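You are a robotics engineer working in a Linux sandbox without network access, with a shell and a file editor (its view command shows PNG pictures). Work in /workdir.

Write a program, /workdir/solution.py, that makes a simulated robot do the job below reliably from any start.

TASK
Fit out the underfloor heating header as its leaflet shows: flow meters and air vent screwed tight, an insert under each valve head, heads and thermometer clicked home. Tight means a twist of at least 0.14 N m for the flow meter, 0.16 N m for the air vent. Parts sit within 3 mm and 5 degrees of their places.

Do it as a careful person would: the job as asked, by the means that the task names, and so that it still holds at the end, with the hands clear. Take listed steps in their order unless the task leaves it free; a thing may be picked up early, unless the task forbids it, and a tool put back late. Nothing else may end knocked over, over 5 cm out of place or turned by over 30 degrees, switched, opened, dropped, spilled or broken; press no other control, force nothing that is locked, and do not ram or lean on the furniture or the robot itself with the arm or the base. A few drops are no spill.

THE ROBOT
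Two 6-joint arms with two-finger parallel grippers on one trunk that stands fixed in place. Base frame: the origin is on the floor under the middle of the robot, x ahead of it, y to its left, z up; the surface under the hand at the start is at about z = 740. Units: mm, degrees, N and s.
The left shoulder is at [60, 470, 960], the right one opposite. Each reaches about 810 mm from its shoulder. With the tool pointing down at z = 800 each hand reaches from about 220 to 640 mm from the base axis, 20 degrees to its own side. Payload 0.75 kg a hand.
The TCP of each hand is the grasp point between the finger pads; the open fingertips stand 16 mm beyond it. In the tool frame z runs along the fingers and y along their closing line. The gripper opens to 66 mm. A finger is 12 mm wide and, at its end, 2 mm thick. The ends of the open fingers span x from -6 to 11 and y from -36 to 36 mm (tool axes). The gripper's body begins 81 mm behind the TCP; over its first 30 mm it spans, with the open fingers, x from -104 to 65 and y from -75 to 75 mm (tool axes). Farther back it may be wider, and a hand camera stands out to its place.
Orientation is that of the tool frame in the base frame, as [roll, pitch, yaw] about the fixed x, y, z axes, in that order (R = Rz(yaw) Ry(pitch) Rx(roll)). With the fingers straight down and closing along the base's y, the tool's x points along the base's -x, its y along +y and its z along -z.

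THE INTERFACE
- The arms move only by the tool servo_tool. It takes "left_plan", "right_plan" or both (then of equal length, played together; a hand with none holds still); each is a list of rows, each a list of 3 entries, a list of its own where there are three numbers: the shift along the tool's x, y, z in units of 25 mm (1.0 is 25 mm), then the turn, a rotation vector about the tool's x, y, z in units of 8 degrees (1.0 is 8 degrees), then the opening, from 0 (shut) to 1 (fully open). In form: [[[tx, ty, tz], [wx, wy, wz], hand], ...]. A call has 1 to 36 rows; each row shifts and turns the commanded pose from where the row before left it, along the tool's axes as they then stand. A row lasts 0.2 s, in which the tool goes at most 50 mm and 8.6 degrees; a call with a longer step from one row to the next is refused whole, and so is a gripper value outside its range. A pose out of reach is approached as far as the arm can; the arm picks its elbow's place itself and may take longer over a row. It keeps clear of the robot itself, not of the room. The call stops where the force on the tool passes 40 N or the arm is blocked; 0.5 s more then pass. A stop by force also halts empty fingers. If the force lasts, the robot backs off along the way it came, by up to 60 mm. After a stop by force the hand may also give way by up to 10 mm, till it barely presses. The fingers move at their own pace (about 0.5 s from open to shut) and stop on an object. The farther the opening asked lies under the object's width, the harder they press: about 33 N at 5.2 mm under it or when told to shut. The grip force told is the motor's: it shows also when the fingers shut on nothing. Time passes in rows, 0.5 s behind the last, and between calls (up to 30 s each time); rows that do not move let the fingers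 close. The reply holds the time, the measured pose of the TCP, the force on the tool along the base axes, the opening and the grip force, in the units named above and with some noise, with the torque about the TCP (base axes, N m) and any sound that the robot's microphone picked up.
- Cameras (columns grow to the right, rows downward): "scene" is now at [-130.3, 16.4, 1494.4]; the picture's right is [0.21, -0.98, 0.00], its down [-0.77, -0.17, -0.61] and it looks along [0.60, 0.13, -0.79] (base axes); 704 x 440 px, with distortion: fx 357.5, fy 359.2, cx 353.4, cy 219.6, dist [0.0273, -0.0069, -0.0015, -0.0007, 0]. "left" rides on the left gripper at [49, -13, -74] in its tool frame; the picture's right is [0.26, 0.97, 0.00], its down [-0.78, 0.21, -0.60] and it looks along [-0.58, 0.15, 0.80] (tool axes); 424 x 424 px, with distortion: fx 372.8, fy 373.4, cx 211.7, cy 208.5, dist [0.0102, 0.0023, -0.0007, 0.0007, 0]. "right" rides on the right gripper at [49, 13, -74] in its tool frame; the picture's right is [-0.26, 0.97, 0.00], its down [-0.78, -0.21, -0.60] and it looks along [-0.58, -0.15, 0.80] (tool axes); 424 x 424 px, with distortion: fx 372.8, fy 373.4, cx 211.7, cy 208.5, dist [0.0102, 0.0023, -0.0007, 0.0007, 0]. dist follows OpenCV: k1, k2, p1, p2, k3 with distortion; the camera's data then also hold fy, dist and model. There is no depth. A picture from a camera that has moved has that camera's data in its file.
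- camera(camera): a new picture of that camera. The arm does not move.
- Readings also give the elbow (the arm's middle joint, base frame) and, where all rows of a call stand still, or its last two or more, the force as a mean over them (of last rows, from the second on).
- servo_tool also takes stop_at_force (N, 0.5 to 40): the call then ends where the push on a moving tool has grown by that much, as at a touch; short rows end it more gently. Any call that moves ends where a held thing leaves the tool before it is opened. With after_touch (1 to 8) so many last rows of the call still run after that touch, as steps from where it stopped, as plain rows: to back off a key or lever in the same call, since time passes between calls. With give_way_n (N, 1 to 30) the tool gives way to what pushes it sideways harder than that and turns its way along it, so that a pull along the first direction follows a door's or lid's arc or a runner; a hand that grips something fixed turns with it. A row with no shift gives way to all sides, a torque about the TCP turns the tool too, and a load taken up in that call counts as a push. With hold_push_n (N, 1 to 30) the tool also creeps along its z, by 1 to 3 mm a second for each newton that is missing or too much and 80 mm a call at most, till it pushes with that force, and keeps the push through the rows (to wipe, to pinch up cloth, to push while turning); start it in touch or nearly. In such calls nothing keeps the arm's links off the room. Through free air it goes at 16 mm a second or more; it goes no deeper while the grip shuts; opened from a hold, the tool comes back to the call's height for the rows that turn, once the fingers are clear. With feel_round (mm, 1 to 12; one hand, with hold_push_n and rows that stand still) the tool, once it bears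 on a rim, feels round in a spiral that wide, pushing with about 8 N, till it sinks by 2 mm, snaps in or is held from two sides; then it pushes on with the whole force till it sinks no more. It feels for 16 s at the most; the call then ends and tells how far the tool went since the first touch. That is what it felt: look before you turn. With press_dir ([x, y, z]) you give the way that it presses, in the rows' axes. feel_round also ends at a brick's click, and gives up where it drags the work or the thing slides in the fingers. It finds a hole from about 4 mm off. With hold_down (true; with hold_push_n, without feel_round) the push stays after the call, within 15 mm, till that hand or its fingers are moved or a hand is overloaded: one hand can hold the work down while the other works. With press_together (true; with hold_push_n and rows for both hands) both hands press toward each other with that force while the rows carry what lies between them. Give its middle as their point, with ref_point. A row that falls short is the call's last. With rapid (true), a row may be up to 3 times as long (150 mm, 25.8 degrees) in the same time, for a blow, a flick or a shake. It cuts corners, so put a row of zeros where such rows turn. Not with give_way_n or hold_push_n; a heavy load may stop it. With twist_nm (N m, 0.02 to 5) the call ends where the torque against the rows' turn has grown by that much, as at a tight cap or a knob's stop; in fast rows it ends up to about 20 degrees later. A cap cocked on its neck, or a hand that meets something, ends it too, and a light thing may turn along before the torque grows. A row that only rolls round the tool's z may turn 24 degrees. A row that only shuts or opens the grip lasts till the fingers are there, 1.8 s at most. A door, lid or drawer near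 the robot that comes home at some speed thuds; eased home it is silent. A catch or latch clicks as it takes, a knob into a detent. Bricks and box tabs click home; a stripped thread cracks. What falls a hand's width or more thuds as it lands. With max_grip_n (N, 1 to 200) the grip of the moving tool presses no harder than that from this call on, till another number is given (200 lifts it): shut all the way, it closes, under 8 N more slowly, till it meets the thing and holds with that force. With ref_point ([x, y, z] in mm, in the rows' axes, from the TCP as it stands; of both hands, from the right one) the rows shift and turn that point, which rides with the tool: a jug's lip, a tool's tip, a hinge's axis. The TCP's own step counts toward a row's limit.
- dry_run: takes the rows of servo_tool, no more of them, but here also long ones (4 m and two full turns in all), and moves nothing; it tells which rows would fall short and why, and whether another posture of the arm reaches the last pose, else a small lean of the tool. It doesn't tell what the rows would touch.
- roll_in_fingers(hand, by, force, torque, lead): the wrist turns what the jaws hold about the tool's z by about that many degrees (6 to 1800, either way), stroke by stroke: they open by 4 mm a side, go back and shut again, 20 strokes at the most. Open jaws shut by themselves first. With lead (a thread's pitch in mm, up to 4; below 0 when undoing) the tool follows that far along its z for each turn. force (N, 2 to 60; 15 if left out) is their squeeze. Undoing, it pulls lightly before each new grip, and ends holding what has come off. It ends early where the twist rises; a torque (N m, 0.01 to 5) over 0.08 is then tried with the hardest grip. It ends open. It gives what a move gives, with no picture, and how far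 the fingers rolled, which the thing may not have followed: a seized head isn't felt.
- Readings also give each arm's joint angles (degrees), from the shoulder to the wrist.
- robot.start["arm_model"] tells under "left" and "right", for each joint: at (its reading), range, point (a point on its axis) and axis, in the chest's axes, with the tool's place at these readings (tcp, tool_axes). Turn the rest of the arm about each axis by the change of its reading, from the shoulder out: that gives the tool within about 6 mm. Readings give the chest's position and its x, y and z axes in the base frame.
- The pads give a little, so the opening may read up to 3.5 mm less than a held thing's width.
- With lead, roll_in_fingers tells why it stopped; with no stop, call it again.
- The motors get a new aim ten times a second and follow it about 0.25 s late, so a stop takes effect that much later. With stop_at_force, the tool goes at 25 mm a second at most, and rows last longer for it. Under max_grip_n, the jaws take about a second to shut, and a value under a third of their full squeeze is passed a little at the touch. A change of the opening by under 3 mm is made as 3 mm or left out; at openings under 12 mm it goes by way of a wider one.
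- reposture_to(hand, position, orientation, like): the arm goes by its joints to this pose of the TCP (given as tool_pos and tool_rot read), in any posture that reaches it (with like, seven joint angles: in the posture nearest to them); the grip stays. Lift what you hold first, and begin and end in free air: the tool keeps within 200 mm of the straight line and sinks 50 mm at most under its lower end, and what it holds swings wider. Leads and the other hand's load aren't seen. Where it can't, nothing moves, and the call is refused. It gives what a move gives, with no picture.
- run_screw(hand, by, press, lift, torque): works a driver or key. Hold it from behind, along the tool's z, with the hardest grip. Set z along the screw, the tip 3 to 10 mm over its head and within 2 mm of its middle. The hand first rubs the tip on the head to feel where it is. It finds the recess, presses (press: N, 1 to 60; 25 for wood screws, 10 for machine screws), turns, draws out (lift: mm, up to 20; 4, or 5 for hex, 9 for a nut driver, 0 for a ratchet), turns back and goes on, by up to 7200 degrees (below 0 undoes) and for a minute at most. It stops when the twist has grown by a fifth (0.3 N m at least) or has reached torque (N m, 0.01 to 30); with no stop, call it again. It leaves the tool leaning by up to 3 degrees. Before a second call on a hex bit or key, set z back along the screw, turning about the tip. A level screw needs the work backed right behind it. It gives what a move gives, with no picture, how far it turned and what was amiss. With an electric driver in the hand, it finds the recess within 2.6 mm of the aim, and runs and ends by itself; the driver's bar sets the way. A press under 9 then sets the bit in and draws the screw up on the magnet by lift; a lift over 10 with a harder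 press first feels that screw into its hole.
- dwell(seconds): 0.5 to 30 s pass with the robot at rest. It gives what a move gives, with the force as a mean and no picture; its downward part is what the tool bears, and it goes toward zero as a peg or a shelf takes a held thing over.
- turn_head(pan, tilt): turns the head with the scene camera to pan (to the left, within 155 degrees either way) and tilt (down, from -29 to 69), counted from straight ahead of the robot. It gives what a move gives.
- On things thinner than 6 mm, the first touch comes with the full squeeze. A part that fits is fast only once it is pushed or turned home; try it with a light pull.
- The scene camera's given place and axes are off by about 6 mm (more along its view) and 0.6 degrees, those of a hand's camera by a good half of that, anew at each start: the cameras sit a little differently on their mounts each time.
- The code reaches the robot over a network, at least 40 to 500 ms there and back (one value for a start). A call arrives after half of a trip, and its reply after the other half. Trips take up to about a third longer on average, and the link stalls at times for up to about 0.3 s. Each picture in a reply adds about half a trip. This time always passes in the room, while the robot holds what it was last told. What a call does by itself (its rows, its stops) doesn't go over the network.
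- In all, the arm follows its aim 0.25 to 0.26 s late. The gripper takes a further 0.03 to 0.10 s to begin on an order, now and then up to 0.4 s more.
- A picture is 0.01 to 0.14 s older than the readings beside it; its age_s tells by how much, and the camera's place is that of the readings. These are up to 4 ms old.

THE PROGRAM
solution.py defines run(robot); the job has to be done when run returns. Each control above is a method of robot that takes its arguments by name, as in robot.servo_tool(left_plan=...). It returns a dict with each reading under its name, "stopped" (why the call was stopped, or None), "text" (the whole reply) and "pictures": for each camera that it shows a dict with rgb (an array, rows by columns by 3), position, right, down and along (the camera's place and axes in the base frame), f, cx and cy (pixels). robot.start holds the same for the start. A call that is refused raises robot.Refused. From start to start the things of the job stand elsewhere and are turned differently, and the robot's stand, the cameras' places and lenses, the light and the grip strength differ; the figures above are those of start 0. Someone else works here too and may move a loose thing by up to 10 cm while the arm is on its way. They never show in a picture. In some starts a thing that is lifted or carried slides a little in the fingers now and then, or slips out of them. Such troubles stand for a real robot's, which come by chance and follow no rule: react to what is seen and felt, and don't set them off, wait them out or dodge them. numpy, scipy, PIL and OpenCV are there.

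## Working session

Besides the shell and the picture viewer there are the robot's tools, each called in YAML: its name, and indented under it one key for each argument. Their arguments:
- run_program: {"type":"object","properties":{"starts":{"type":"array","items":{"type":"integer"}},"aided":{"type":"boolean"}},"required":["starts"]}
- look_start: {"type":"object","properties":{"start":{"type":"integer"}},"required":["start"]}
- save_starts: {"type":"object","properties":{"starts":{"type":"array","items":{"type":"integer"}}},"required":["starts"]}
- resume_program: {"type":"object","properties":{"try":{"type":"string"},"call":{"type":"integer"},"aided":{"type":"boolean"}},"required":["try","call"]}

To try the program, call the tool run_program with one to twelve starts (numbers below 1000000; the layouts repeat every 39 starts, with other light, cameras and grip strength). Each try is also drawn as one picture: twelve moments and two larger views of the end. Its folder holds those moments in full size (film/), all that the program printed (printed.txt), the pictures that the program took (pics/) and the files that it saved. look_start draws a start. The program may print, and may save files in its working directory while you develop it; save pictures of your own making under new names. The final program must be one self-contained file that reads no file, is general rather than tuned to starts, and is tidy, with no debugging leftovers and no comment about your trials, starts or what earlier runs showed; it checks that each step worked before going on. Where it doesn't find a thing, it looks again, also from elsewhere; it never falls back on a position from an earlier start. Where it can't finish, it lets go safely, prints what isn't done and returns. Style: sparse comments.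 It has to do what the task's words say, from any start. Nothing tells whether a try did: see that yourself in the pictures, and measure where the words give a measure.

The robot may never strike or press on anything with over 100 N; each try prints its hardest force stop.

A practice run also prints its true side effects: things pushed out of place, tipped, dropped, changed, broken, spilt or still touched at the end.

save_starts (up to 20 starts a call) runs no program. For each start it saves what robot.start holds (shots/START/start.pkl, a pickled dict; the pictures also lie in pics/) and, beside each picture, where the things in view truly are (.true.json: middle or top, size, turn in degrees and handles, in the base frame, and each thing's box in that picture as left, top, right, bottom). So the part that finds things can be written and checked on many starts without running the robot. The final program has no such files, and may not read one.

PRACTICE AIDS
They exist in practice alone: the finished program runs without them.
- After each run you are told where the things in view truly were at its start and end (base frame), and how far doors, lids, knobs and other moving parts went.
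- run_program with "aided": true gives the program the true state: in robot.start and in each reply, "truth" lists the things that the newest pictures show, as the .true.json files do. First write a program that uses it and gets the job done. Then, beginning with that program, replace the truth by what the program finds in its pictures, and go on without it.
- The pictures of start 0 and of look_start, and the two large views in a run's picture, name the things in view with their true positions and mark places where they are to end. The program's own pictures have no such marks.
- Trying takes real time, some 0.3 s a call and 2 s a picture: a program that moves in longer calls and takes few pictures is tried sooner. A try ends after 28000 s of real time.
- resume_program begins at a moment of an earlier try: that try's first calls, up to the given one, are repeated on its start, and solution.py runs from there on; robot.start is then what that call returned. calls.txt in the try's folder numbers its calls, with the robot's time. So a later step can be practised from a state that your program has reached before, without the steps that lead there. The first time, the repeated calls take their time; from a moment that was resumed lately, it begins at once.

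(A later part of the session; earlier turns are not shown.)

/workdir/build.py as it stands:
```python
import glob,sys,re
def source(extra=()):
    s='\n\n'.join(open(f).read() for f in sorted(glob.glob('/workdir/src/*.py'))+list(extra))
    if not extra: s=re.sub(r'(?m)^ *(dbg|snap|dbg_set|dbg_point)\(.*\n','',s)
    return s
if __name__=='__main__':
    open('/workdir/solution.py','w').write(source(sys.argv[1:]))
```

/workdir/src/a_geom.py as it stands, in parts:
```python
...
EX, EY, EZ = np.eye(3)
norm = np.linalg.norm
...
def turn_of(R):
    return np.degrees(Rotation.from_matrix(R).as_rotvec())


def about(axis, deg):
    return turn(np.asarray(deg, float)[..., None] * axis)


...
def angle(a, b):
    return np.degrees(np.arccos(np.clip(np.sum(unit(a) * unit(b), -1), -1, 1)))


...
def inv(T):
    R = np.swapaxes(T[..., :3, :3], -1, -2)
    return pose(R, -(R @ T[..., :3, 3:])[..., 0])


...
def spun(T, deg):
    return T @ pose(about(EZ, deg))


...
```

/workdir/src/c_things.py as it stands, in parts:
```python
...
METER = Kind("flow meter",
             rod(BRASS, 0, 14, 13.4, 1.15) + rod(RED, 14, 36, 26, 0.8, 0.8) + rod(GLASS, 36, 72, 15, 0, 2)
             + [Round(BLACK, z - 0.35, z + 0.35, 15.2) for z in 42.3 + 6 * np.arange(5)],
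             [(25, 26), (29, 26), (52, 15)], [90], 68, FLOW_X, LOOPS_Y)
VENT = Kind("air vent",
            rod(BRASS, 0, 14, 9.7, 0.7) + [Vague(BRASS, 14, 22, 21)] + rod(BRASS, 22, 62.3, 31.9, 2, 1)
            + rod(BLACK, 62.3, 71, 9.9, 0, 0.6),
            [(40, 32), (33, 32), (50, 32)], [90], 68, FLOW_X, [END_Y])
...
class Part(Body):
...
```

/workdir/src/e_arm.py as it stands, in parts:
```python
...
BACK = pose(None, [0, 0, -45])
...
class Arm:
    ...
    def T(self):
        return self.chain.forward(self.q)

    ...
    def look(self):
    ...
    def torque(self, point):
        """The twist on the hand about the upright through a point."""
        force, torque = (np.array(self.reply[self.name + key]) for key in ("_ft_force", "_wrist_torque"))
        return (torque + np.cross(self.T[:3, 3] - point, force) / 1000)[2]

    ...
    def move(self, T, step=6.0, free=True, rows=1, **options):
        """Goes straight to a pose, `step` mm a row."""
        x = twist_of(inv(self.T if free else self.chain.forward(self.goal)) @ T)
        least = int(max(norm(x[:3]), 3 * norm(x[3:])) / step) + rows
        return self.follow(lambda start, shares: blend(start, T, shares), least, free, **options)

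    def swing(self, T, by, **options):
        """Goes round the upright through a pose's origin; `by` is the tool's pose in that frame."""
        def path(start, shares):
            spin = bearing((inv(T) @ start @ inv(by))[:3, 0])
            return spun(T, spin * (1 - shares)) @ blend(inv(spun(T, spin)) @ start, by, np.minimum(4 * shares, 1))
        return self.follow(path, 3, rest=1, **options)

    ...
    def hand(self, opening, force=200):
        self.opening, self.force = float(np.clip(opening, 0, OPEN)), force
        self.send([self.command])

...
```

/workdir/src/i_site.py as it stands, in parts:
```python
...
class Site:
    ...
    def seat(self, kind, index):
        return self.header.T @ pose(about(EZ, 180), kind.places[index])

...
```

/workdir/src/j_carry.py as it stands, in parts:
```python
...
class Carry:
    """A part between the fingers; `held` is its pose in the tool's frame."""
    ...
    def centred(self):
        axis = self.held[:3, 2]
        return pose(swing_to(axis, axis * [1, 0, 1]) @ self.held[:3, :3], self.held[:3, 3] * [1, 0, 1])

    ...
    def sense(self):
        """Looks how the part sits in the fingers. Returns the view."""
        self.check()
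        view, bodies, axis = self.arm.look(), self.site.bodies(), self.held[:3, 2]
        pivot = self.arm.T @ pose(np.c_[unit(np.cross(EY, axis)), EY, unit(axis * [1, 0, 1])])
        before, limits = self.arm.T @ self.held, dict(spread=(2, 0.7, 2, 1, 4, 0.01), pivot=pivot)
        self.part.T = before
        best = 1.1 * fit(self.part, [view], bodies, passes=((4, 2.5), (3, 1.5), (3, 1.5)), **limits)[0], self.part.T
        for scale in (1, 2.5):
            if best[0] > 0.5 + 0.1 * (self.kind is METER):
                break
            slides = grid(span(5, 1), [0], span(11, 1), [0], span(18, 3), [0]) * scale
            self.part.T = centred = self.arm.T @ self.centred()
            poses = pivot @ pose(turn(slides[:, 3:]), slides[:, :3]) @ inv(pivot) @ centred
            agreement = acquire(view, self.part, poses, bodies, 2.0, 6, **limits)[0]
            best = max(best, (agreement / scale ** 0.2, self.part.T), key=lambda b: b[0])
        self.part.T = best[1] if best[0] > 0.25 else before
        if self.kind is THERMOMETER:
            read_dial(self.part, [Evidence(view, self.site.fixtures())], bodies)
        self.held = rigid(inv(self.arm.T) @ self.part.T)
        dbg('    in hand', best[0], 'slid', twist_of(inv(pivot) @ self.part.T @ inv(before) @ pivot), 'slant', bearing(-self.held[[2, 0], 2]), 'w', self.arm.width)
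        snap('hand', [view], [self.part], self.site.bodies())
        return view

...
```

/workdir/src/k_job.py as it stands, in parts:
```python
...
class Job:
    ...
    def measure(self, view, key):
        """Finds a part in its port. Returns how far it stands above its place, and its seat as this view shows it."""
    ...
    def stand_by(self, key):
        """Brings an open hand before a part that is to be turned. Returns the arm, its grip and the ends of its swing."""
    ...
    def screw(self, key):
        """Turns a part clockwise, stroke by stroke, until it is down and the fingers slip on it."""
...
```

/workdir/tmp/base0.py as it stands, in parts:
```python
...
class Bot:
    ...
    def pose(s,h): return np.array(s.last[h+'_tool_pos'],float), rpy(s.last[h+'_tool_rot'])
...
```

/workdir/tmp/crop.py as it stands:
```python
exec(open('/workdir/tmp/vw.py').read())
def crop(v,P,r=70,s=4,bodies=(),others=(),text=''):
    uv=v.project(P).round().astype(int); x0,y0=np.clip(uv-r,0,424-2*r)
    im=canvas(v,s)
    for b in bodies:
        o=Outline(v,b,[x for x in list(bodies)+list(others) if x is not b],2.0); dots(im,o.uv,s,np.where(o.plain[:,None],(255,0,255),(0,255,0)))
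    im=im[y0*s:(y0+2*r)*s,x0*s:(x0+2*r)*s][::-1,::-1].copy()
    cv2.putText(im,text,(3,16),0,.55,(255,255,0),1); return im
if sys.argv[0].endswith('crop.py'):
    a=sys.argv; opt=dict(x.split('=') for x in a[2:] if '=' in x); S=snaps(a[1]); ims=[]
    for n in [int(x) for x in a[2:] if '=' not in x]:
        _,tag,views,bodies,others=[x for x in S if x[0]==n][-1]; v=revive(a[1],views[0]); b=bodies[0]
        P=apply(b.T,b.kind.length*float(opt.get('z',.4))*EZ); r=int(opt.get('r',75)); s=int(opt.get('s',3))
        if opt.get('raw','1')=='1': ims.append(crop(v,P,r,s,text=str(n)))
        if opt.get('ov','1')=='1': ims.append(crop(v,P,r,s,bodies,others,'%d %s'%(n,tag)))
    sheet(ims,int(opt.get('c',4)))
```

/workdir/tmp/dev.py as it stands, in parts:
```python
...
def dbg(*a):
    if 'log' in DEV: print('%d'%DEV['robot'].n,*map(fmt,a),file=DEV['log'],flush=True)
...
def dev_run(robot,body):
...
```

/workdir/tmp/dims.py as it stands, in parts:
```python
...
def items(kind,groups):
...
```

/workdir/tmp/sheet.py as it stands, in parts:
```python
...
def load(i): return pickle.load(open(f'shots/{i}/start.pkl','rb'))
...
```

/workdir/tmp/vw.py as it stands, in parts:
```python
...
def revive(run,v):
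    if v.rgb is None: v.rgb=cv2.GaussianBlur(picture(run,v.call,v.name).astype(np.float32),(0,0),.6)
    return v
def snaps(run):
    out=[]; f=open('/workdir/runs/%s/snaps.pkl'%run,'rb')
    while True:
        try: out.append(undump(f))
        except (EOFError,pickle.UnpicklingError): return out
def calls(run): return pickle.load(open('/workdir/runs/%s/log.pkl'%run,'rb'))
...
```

```bash
cd /workdir && cat > tmp/t_yaw.py <<'E'
import pickle,sys,glob,numpy as np
for run in sorted(glob.glob('/workdir/runs/%s*'%sys.argv[1])):
    P={}
    for n,k,a,r in pickle.load(open(run+'/log.pkl','rb')):
        for t in r.get('truth') or []:
            if t['name'] in('flow meter','air vent') and 840<t['centre'][2]<850 and t['tilt']<5:
                key=[k for k in P if abs(k[1]-t['centre'][1])<10]; key=key[0] if key else (t['name'][-5:],t['centre'][1])
                P.setdefault(key,[]).append((n,t['yaw'],t['centre'][2]))
    for key,v in P.items():
        v=np.array(v); y=np.degrees(np.unwrap(np.radians(v[:,1]))); y-=y[0]
        i=np.flatnonzero(y<y[-1]+12)[0]
        print(run[-7:],key,'n',int(v[0,0]),'first',y[:6].round(),v[:6,2],'total',y[-1].round(),'last',(y[i:i+30:2]-y[-1]).round().astype(int))
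E
python3 tmp/t_yaw.py 026
```

```text
start15 ('meter', 55.0) n 90 first [ 0.  0. -1. -1. -1. -1.] [849. 849. 849. 849. 849. 849.] total -1095.0 last [0 0 0 0 0 0 0 0 0 1 1 1 0 0 0]
start15 ('meter', 0.0) n 351 first [ 0.  0. -1. -1. -1. -1.] [849. 849. 849. 849. 849. 849.] total -1079.0 last [3 3 0 0 0 0 0 0 0 0 0 0 0 0 0]
start15 ('meter', -55.0) n 782 first [0. 0. 0. 0. 0. 0.] [849. 849. 849. 849. 849. 849.] total -1080.0 last [0 0 0 0 0 0 0 0 0 0 0 0 0 0 0]
start15 (' vent', -125.0) n 967 first [0. 0. 0. 0. 0. 0.] [848. 847. 847. 847. 847. 848.] total -1082.0 last [0 0 0 0 0 0 0 0 0 0 0 0 0 0 0]
start24 ('meter', 5.0) n 95 first [0. 0. 0. 0. 0. 0.] [849. 849. 849. 849. 849. 849.] total -1080.0 last [0 0 0 0 0 0 0 0 0 0 0 0 0 0 0]
start24 ('meter', -50.0) n 428 first [0. 0. 0. 0. 0. 0.] [849. 849. 849. 849. 849. 849.] total -1080.0 last [0 0 0 0 0 0 0 0 0 0 0 0 0 0 0]
start24 ('meter', -105.0) n 605 first [0. 0. 0. 0. 0. 0.] [849. 849. 849. 849. 849. 849.] total -1080.0 last [0 0 0 0 0 0 0 0 0 0 0 0 0 0 0]
start24 (' vent', -175.0) n 753 first [0. 0. 0. 0. 0. 0.] [849. 849. 847. 847. 847. 847.] total -1080.0 last [0 0 0 0 0 0 0 0 0 0 0 0 0 0 0]
_start3 ('meter', -5.0) n 101 first [0. 0. 0. 0. 0. 0.] [849. 849. 849. 849. 849. 849.] total -1080.0 last [0 0 0 0 0 0 0 0 0 0 0 0 0 0 0]
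_start3 ('meter', 50.0) n 247 first [0. 0. 0. 0. 0. 0.] [849. 849. 849. 849. 849. 849.] total -1080.0 last [0 0 0 0 0 0 0 0 0 0 0 0 0 0 0]
_start3 ('meter', 105.0) n 392 first [0. 0. 0. 0. 0. 0.] [849. 849. 849. 849. 849. 849.] total -1080.0 last [0 0 0 0 0 0 0 0 0 0 0 0 0 0 0]
_start3 (' vent', -75.0) n 519 first [0. 0. 0. 0. 0. 0.] [847. 847. 847. 847. 847. 847.] total -1079.0 last [0 0 0 0 0 0 0 0 0 0 0 0 0 0 0]
_start9 ('meter', 45.0) n 101 first [0. 0. 0. 0. 0. 0.] [849. 849. 849. 849. 849. 849.] total -1079.0 last [-1  0 -1  0 -1  0  0 -1  0 -1  0 -1  0  0  0]
_start9 ('meter', 100.0) n 248 first [0. 0. 0. 0. 0. 0.] [849. 849. 849. 849. 849. 849.] total -1080.0 last [-1  0 -1  0 -1  0  0 -1  0 -1  0 -1  0  0  0]
_start9 ('meter', 155.0) n 372 first [ 0.  0.  0.  0. -1.  0.] [849. 849. 849. 849. 849. 849.] total -1080.0 last [0 0 0 0 0 0 0 0 0 0 0 0 0 0 0]
_start9 (' vent', -25.0) n 497 first [ 0.  0. -1. -1. -1. -1.] [847. 847. 847. 847. 847. 847.] total -1080.0 last [0 0 0 0 0 0 0 0 0 0 0 0 0 0 0]
```

```bash
cd /workdir && ls runs/026_start3/state | sort -n | tr '\n' ' '; cat > tmp/x_tw.py <<'E'
def run(robot):
    def body(job,resumed):
        job.screw((VENT,0))
        for key in ((VENT,0),(METER,0)):
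            arm,G,spins=job.stand_by(key); h,seat=job.measure(arm.look(),key)
            ends=spun(pose(None,seat[:3,3]),spins); arm.move(ends[0]@G,4); op=arm.opening
            for force,tw in ((0,.08),(0,.14),(0,.2),(0,.3),(25,.2),(25,.3),(25,.4),(25,.5),(25,.7),(200,.3),(200,.4),(200,.5),(200,.7),(200,3),(25,3),(0,3)):
                arm.swing(ends[0],G); before=arm.T; t0=arm.torque(seat[:3,3])
                if force: arm.hand(0,force)
                gf=arm.reply[arm.name+'_gripper_force']
                arm.swing(ends[1],G,free=False,twist_nm=tw)
                dbg('TW',key[0].name,force,gf,tw,'turned',-turn_of(arm.T[:3,:3]@before[:3,:3].T)[2],t0,arm.torque(seat[:3,3]),arm.reply['stopped'])
                arm.hand(op,25)
            arm.swing(ends[0],G); arm.move(arm.T@BACK)
    dev_run(robot,body)
E
echo '{"try":"026_start3","call":526}' > tmp/resume.json; grep "@ placed" runs/026_start3/log.txt | head -4; python3 build.py tmp/dev.py tmp/x_tw.py
```

```text
68.pkl 83.pkl 109.pkl 218.pkl 233.pkl 255.pkl 344.pkl 378.pkl 400.pkl 489.pkl 503.pkl 526.pkl 603.pkl 625.pkl 648.pkl 679.pkl 693.pkl 715.pkl 747.pkl 772.pkl 796.pkl 820.pkl 833.pkl 858.pkl 909.pkl 933.pkl 956.pkl 980.pkl 1016.pkl 1038.pkl 1059.pkl 1072.pkl 1094.pkl 109 @ placed t 273.60 cpu 32.94
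255 @ placed t 658.20 cpu 44.67
400 @ placed t 1015.00 cpu 60.76
526 @ placed t 1346.20 cpu 70.47
```

resume_program:
  try: "026_start3"
  call: 526

```text
start 3: the program ran to its end; ended at 2085 s after 221 calls; force stops 1, the hardest at 40 N; side effects: none; picture: runs/027_start3/film.png
truly, at the start (base frame, mm): valve insert middle [685.0, 273.0, 758.0], turned -145.0 degrees; valve insert middle [331.0, 75.0, 758.0], turned -90.0 degrees; valve insert middle [386.0, -138.0, 758.0], turned -145.0 degrees; flow meter middle [383.0, 8.0, 753.0], turned -115.0 degrees; valve head middle [720.0, -269.0, 760.0], turned -76.0 degrees; flow meter middle [652.0, 385.0, 753.0], turned -63.0 degrees; valve head middle [361.0, -85.0, 760.0], turned 2.0 degrees; flow meter middle [321.0, 156.0, 753.0], turned 126.0 degrees; valve head middle [424.0, -211.0, 760.0], turned -55.0 degrees; air vent middle [332.0, -219.0, 756.0], turned 143.0 degrees; thermometer middle [528.0, -312.0, 753.0], turned 103.0 degrees; drilled block middle [538.0, -237.0, 751.0], turned -92.0 degrees; red tray middle [462.0, -530.0, 752.0], turned -90.0 degrees; drilled block middle [477.0, 288.0, 750.0], turned -90.0 degrees
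truly, at the end (base frame, mm): valve insert middle [685.0, 273.0, 758.0], turned -145.0 degrees; valve insert middle [331.0, 75.0, 758.0], turned -90.0 degrees; valve insert middle [386.0, -138.0, 758.0], turned -145.0 degrees; flow meter middle [549.0, -5.0, 844.0], turned -108.0 degrees; valve head middle [720.0, -269.0, 760.0], turned -76.0 degrees; flow meter middle [549.0, 105.0, 844.0], turned 97.0 degrees; valve head middle [361.0, -85.0, 760.0], turned 2.0 degrees; flow meter middle [549.0, 50.0, 844.0], turned 101.0 degrees; valve head middle [424.0, -211.0, 760.0], turned -55.0 degrees; air vent middle [549.0, -75.0, 844.0], turned -108.0 degrees; thermometer middle [528.0, -312.0, 753.0], turned 103.0 degrees; leaflet middle [721.0, 20.0, 873.0], turned -90.0 degrees; drilled block middle [477.0, 288.0, 750.0], turned -90.0 degrees; red tray middle [462.0, -530.0, 752.0], turned -90.0 degrees; drilled block middle [538.0, -237.0, 751.0], turned -92.0 degrees
truly, parts that move: bench vice screw bar turns from 0 (shut) to 200 (open) degrees: 0 at the start, 0 to 0 on the way, 0 at the end; bench vice jaw slides from 0 (shut) to 80 (open) mm: 0 at the start, 0 to 0 on the way, 0 at the end; press tool jaw turns from 0 (shut) to 85 (open) degrees: -0 at the start, -0 to -0 on the way, -0 at the end
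```

```bash
cd /workdir; grep "TW\|rise\|crack\|Error" runs/027_start3/log.txt | cut -c1-170
```

```text
600   rise 0.12 [0.2 0.2 0.2 0.2 0.3]
614   rise 0.25 [0.2 0.2 0.2 0.2 0.3 0.5]
622 TW air vent 0 0.10 0.08 turned 83.58 0.18 0.17 None
625 TW air vent 0 0.00 0.14 turned 83.88 -0.26 0.21 None
628 TW air vent 0 0.10 0.20 turned 83.73 -0.26 0.18 None
631 TW air vent 0 0.10 0.30 turned 84.35 -0.23 0.13 None
635 TW air vent 25 22.50 0.20 turned 84.01 -0.23 0.35 None
639 TW air vent 25 22.40 0.30 turned 83.51 -0.22 0.34 None
643 TW air vent 25 22.70 0.40 turned 83.64 -0.20 0.31 None
647 TW air vent 25 22.80 0.50 turned 83.57 -0.20 0.43 None
651 TW air vent 25 22.40 0.70 turned 83.78 -0.21 0.39 None
655 TW air vent 200 32.50 0.30 turned 83.44 -0.26 0.35 None
659 TW air vent 200 33.10 0.40 turned 83.60 -0.17 0.34 None
663 TW air vent 200 33.40 0.50 turned 83.45 -0.21 0.42 None
667 TW air vent 200 33.10 0.70 turned 83.08 -0.23 0.45 None
671 TW air vent 200 32.80 3 turned 83.72 -0.20 0.39 None
675 TW air vent 25 22.90 3 turned 83.29 -0.22 0.35 None
678 TW air vent 0 0.10 3 turned 83.67 -0.26 0.14 None
688 TW flow meter 0 0.10 0.08 turned 84.68 -0.16 0.39 None
691 TW flow meter 0 0.00 0.14 turned 84.51 -0.23 0.31 None
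694 TW flow meter 0 0.20 0.20 turned 83.84 -0.23 0.32 None
697 TW flow meter 0 0.10 0.30 turned 83.49 -0.22 0.37 None
701 TW flow meter 25 23.00 0.20 turned 83.54 -0.20 0.60 None
705 TW flow meter 25 23.20 0.30 turned 83.62 -0.20 0.60 None
709 TW flow meter 25 22.80 0.40 turned 83.27 -0.18 0.65 None
713 TW flow meter 25 22.70 0.50 turned 83.28 -0.23 0.66 None
717 TW flow meter 25 23.30 0.70 turned 83.13 -0.16 0.60 None
721 TW flow meter 200 33.00 0.30 turned 83.43 -0.22 0.78 None
725 TW flow meter 200 33.00 0.40 turned 82.74 -0.23 0.77 None
729 TW flow meter 200 33.20 0.50 turned 82.86 -0.23 0.78 None
733 TW flow meter 200 32.80 0.70 turned 82.88 -0.24 0.81 None
737 TW flow meter 200 33.30 3 turned 82.85 -0.27 0.77 None
741 TW flow meter 25 22.90 3 turned 83.25 -0.21 0.61 None
744 TW flow meter 0 0.10 3 turned 83.52 -0.14 0.34 None
```

```bash
cd /workdir && export OMP_NUM_THREADS=1 OPENBLAS_NUM_THREADS=1 && cat > tmp/t_tw.py <<'E'
exec(open('/workdir/tmp/vw.py').read())
L={n:(k,a,r) for n,k,a,r in calls('027_start3')}
for l in open('/workdir/runs/027_start3/log.txt'):
    if ' TW ' in l:
        w=l.split(); n=int(w[0]); k,a,r=L[n]; name='left' if 'left_plan' in a else 'right'
        R=Rotation.from_euler('xyz',r[name+'_tool_rot'],degrees=True).as_matrix(); t=np.array(r[name+'_wrist_torque'])
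        print(n,w[3],w[4],'base',t,'tool',t@R,'F tool',(np.array(r[name+'_ft_force'])@R).round(1),'cos',R[2,2].round(2),r[name+'_grip_width'])
E
python3 tmp/t_tw.py
```

```text
622 vent 0 base [ 0.26 -0.03  0.15] tool [-0.3   0.01  0.04] F tool [  6.6 -16.7  -9.3] cos -0.79 41.7
625 vent 0 base [ 0.28 -0.03  0.17] tool [-0.33  0.01  0.04] F tool [  6.8 -17.3 -10.8] cos -0.79 41.7
628 vent 0 base [ 0.3  -0.01  0.15] tool [-0.33  0.03  0.07] F tool [  6.5 -16.1  -9.7] cos -0.79 41.7
631 vent 0 base [0.27 0.01 0.13] tool [-0.29  0.05  0.06] F tool [  6.5 -15.3  -9.1] cos -0.79 41.7
635 vent 25 base [0.37 0.01 0.32] tool [-0.48  0.07 -0.02] F tool [  6.6 -16.8  -9.9] cos -0.79 31.1
639 vent 25 base [ 0.21 -0.12  0.32] tool [-0.37 -0.07 -0.12] F tool [  6.1 -16.3  -9.7] cos -0.79 31.1
643 vent 25 base [ 0.39 -0.03  0.29] tool [-0.49  0.03  0.01] F tool [  6.6 -15.8  -9.4] cos -0.79 31.1
647 vent 25 base [ 0.29 -0.17  0.4 ] tool [-0.49 -0.11 -0.14] F tool [  7.7 -17.3  -9.3] cos -0.79 31.1
651 vent 25 base [ 0.24 -0.21  0.37] tool [-0.44 -0.16 -0.14] F tool [  5.8 -15.2  -9.1] cos -0.79 31.1
655 vent 200 base [ 0.36 -0.03  0.33] tool [-0.49  0.03 -0.03] F tool [  5.3 -15.   -8.1] cos -0.78 30.8
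659 vent 200 base [ 0.36 -0.05  0.33] tool [-0.49  0.01 -0.04] F tool [  6.4 -15.6  -7.7] cos -0.79 30.8
663 vent 200 base [ 0.3  -0.21  0.4 ] tool [-0.5  -0.15 -0.13] F tool [  6.7 -16.6  -8.1] cos -0.79 30.8
667 vent 200 base [ 0.29 -0.24  0.42] tool [-0.51 -0.18 -0.15] F tool [  6.5 -15.6  -9.3] cos -0.79 30.8
671 vent 200 base [ 0.27 -0.12  0.37] tool [-0.45 -0.07 -0.12] F tool [  6.6 -17.  -10. ] cos -0.79 30.8
675 vent 25 base [ 0.41 -0.03  0.31] tool [-0.51  0.03  0.01] F tool [  5.1 -16.   -8.3] cos -0.79 31.1
678 vent 0 base [0.28 0.03 0.14] tool [-0.3   0.07  0.06] F tool [  6.5 -16.2 -10.5] cos -0.79 42.0
688 meter 0 base [-0.07 -0.17  0.36] tool [-0.36 -0.11 -0.15] F tool [  7.  -20.   -7.8] cos -0.74 35.6
691 meter 0 base [-0.08 -0.16  0.28] tool [-0.3  -0.11 -0.1 ] F tool [  6.6 -21.3  -7.8] cos -0.73 35.6
694 meter 0 base [-0.08 -0.21  0.28] tool [-0.33 -0.12 -0.07] F tool [  6.9 -20.5  -8. ] cos -0.74 35.6
697 meter 0 base [-0.08 -0.17  0.32] tool [-0.33 -0.12 -0.13] F tool [  8.2 -19.9  -8.6] cos -0.74 35.6
701 meter 25 base [-0.08 -0.16  0.58] tool [-0.5  -0.14 -0.32] F tool [  7.2 -20.7  -7.8] cos -0.74 24.4
705 meter 25 base [-0.09 -0.19  0.59] tool [-0.53 -0.15 -0.31] F tool [  7.3 -21.9  -7.3] cos -0.73 24.4
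709 meter 25 base [-0.12 -0.17  0.6 ] tool [-0.51 -0.18 -0.33] F tool [  8.5 -20.1  -8. ] cos -0.74 24.4
713 meter 25 base [-0.14 -0.18  0.63] tool [-0.54 -0.2  -0.35] F tool [  8.2 -21.8  -7.8] cos -0.74 24.4
717 meter 25 base [-0.13 -0.25  0.57] tool [-0.55 -0.2  -0.26] F tool [  7.4 -19.5  -6.5] cos -0.74 24.4
721 meter 200 base [-0.08 -0.17  0.78] tool [-0.64 -0.15 -0.46] F tool [  8.6 -22.3  -8. ] cos -0.74 24.4
725 meter 200 base [-0.1  -0.14  0.75] tool [-0.59 -0.17 -0.46] F tool [  7.  -19.2  -6.3] cos -0.74 24.4
729 meter 200 base [-0.13 -0.23  0.76] tool [-0.66 -0.21 -0.41] F tool [  6.1 -21.   -7.6] cos -0.74 24.4
733 meter 200 base [-0.09 -0.27  0.79] tool [-0.72 -0.18 -0.4 ] F tool [  6.6 -19.7  -6.6] cos -0.74 24.4
737 meter 200 base [-0.1  -0.26  0.73] tool [-0.66 -0.19 -0.37] F tool [  8.1 -21.5  -8.4] cos -0.74 24.4
741 meter 25 base [-0.11 -0.16  0.58] tool [-0.49 -0.17 -0.32] F tool [  8.1 -19.7  -6.8] cos -0.74 24.4
744 meter 0 base [-0.06 -0.23  0.28] tool [-0.35 -0.1  -0.05] F tool [  7.1 -20.1  -7.9] cos -0.74 35.6
```

```bash
cd /workdir && export OMP_NUM_THREADS=1 OPENBLAS_NUM_THREADS=1 && python3 tmp/crop.py 026_start15 974 1092 1094 1148 r=100 s=2 c=4 && for r in runs/026*; do awk '$2=="=="{k=$(NF-1)} $2=="stands"{if(!(k in m)||$3<m[k])m[k]=$3} $2=="header"{h+=$3;n++} END{for(k in m) printf "%s %s ",k,m[k]; print h/n}' $r/log.txt; done
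```

```text
insert 0.34 thermometer 0.67 meter 0.48 head 0.50 vent 0.29 0.418289
insert 0.34 thermometer 0.60 meter 0.43 head 0.41 vent 0.43 0.42411
insert 0.38 thermometer 0.63 meter 0.46 head 0.51 vent 0.37 0.469351
insert 0.36 thermometer 0.56 meter 0.35 head 0.50 vent 0.31 0.439467
```

View /workdir/tmp/a.png

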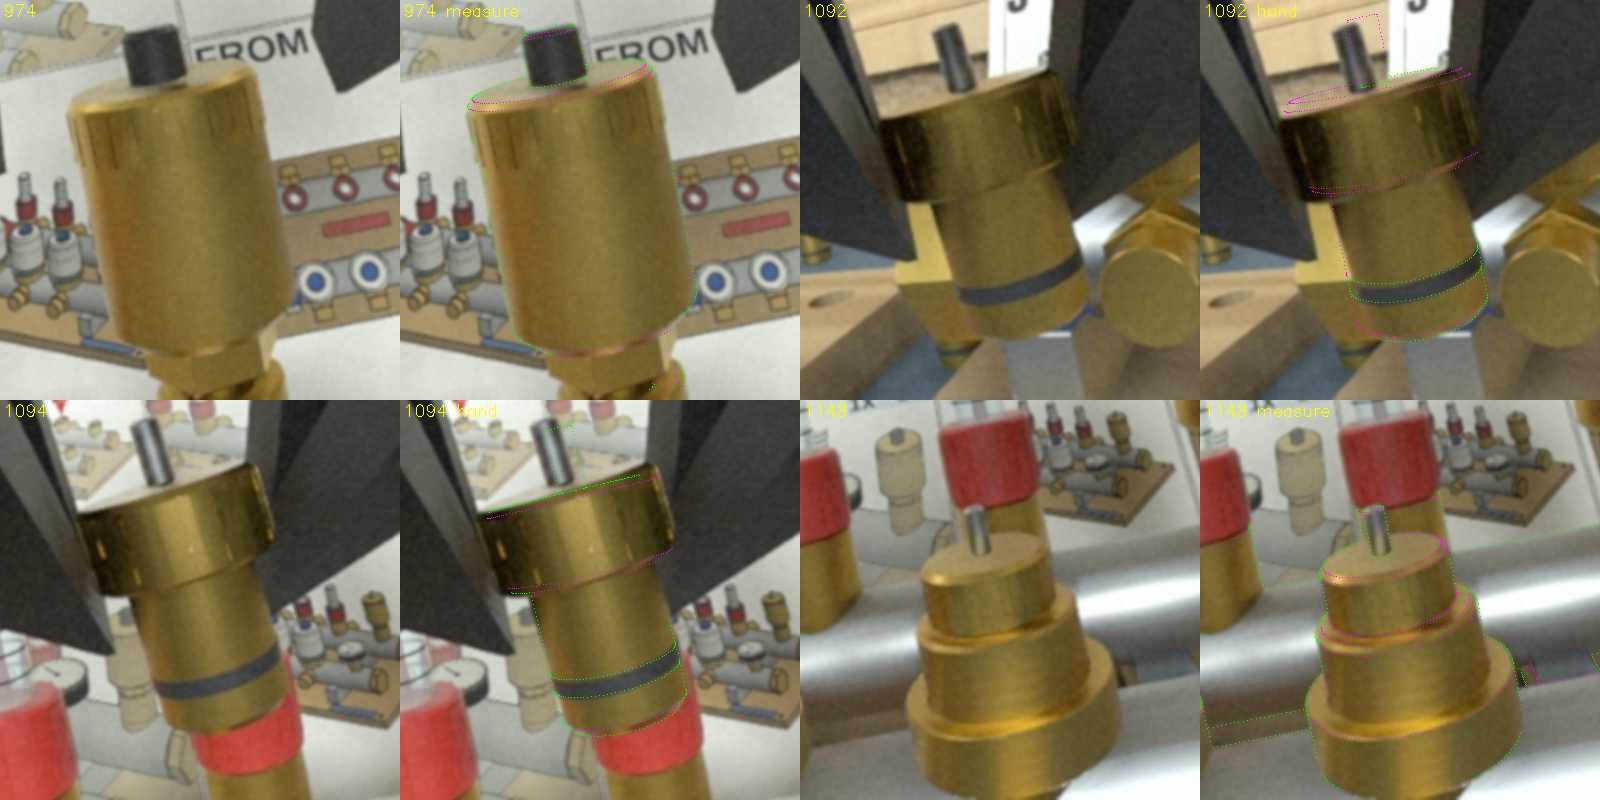

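```bash
cd /workdir && export OMP_NUM_THREADS=1 OPENBLAS_NUM_THREADS=1 && awk '$1>=1078 && $1<=1118' runs/026_start15/log.txt | grep -v " F \|header" | cut -c1-130; for r in runs/026* runs/024*; do awk '$2=="=="{k=$(NF-1)} $2=="in"&&k=="insert"{printf "%s ",$4} END{print ""}' $r/log.txt; done
```

```text
1082   follow valve insert 0.70 -0.70 0.75 [1.6 -0.7 2.4]
1082   follow valve insert 0.74 -0.77 1.00 [0.6 -0.3 1.0]
1082  pick right [500.0 57.5 761.3] slant 50 cost 2.71 1.71 open 14.00 True True
1086   close 0.70 [-0.2 -0.0 -0.3] 0.20
1088   at grip [0.4 -0.4 0.9 0.0 0.0 -0.3]
1090   shut 19.20 33.10
1092     in hand 0.29 slid [-3.1 -0.4 2.4 -0.6 0.1 -0.0] slant 50.11 w 19.20
1092   seat cost 3.67 0.95
1092 @ held t 2862.00 cpu 66.04
1094     in hand 0.32 slid [4.7 -0.4 -1.9 -1.3 4.5 -0.1] slant 54.60 w 19.20
1096     in hand 0.42 slid [-0.4 0.3 0.1 -1.3 -0.0 0.0] slant 54.59 w 19.20
1096    over 26 [2.0 1.4 28.0 -0.8 -0.8 0.1]
1098     in hand 0.50 slid [-0.5 0.6 0.1 -1.5 0.1 0.0] slant 54.67 w 19.20
1098    over 12 [0.8 -1.0 14.1 -1.4 -1.3 -0.7]
1099    nudged [-1.3 0.7 7.6 -0.8 -0.2 -0.6]
1100    nudged [-1.0 0.2 5.2 -0.3 0.5 -0.7]
1101    nudged [-0.2 -1.0 1.9 -0.5 0.6 -0.7]
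1108     in hand 0.52 slid [0.2 0.1 0.1 -0.4 0.1 0.0] slant 54.75 w 19.20
1108    set [0.9 0.3 -5.5 -0.0 -0.3 -0.0]
1114    stands 0.47 [0.5 -0.3 12.1] tilt 4.99 spin 160.35
1114 @ placed t 2896.00 cpu 69.12
1114   press right slant 50.00
1117    stands 0.45 [0.5 -0.3 12.2] tilt 5.10 spin 160.35
0.29 0.32 0.42 0.50 0.52 0.51 0.68 0.67 0.68 0.59 0.46 0.65 0.61 0.63 0.62 
0.44 0.55 0.57 0.64 0.50 0.51 0.50 0.66 0.63 0.62 0.62 0.66 0.55 0.72 0.66 0.73 0.66 
0.56 0.62 0.64 0.68 0.66 0.39 0.67 0.59 0.61 0.61 0.57 0.75 0.70 0.67 0.64 
0.57 0.45 0.60 0.59 0.58 0.56 0.66 0.65 0.63 0.64 0.63 0.64 0.62 0.62 0.44 
0.42 0.59 0.59 0.56 0.52 0.63 0.64 0.69 0.69 0.69 0.51 0.66 0.60 0.59 0.58 
0.65 0.67 0.66 0.69 0.64 0.65 0.61 0.66 0.68 0.67 0.52 0.59 0.68 0.70 0.69 0.63 0.60 0.57 
```

```bash
cd /workdir && export OMP_NUM_THREADS=1 OPENBLAS_NUM_THREADS=1 && cat > tmp/t_sense.py <<'E'
exec(open('/workdir/tmp/vw.py').read())
class A: pass
res=[]
for run in sys.argv[1:]:
    last=None; groups=[]
    for n,tag,views,bodies,others in snaps(run):
        if tag=='close': groups.append([])
        if tag=='hand': groups[-1].append((n,revive(run,views[0]),bodies[0],others))
    for g in groups:
        if len(g)<4: continue
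        ref=inv(g[-2][1].cover[0].T)@g[-2][2].T; o=''; c=None
        for n,v,part,others in g[:-1]:
            arm=A(); arm.T=v.cover[0].T; arm.look=lambda v=v:v; arm.width=20
            site=A(); site.bodies=lambda others=others:others; site.fixtures=lambda others=others:others[:3]
            if c is None:
                c=Carry.__new__(Carry); c.kind=part.kind; c.part=Part(part.kind,part.T); c.width=20; c.held=ref; c.held=pose(about(EY,2.),[1.,0,-1.5])@c.centred()
            c.arm,c.site=arm,site; out=[]
            def dbg(*a): out.append(a[1])
            c.sense(); o+=' %.2f(%.1f,%.1f)'%(out[0],norm(c.held[:3,3]-ref[:3,3]),angle(c.held[:3,2],ref[:3,2])); res.append((out[0],norm(c.held[:3,3]-ref[:3,3]),angle(c.held[:3,2],ref[:3,2])))
        if max(r[1] for r in res[-len(g)+1:])>.7 or max(r[2] for r in res[-len(g)+1:])>1.3: print(run[-7:],g[0][0],part.kind.name[-6:],'xtilt %.1f'%np.degrees(c.held[1,2]),o)
print(np.mean(res,0),np.median(res,0))
E
python3 tmp/t_sense.py 026_start15 026_start9 026_start24 026_start3; sed -i 's/dict(spread=(2, 0.7, 2, 1, 4, 0.01), pivot=pivot)/dict(spread=(2, 1, 2, 3, 4, 0.01), pivot=pivot)/' src/j_carry.py; python3 tmp/t_sense.py 026_start15 026_start9 026_start24 026_start3
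```

```text
start15 1092 insert xtilt 4.5  0.31(2.2,4.5) 0.29(1.4,4.2) 0.38(0.7,1.9) 0.49(0.0,0.1)
_start9 87  meter xtilt -0.1  0.73(3.7,0.7) 0.73(0.1,0.0) 0.81(0.0,0.0) 0.81(0.0,0.0)
_start9 358  meter xtilt 0.0  0.50(4.0,3.2) 0.57(0.2,0.3) 0.60(0.1,0.1) 0.61(0.0,0.0)
_start9 617 insert xtilt 3.4  0.53(1.5,3.8) 0.46(0.4,1.4) 0.60(0.1,0.4) 0.59(0.0,0.0)
_start9 682 insert xtilt 2.7  0.55(0.3,1.5) 0.66(0.1,0.4) 0.65(0.1,0.6) 0.63(0.0,0.0)
start24 869 insert xtilt 1.8  0.43(0.8,2.8) 0.55(1.0,1.7) 0.61(0.1,0.3) 0.66(0.1,0.3)
_start3 693 insert xtilt -0.7  0.38(0.9,1.5) 0.67(0.1,0.3) 0.59(0.0,0.0) 0.61(0.0,0.0)
[0.69 0.17 0.27] [0.7  0.06 0.08]
start15 1092 insert xtilt 5.7  0.55(0.9,4.8) 0.62(1.0,4.5) 0.61(1.1,4.8) 0.62(0.9,4.6)
_start9 87  meter xtilt -0.1  0.73(3.7,0.8) 0.73(0.1,0.0) 0.81(0.0,0.1) 0.81(0.0,0.0)
_start9 358  meter xtilt 0.1  0.50(4.1,3.3) 0.57(0.1,0.2) 0.61(0.1,0.1) 0.61(0.0,0.0)
_start9 617 insert xtilt 3.6  0.53(1.5,3.9) 0.62(0.2,0.3) 0.62(0.1,0.1) 0.59(0.0,0.1)
start24 869 insert xtilt 2.0  0.43(0.8,2.7) 0.56(1.0,1.3) 0.62(0.0,0.1) 0.66(0.1,0.5)
_start3 693 insert xtilt -0.7  0.39(1.0,1.5) 0.67(0.1,0.2) 0.59(0.1,0.1) 0.61(0.0,0.0)
[0.7  0.16 0.3 ] [0.7  0.06 0.09]
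```

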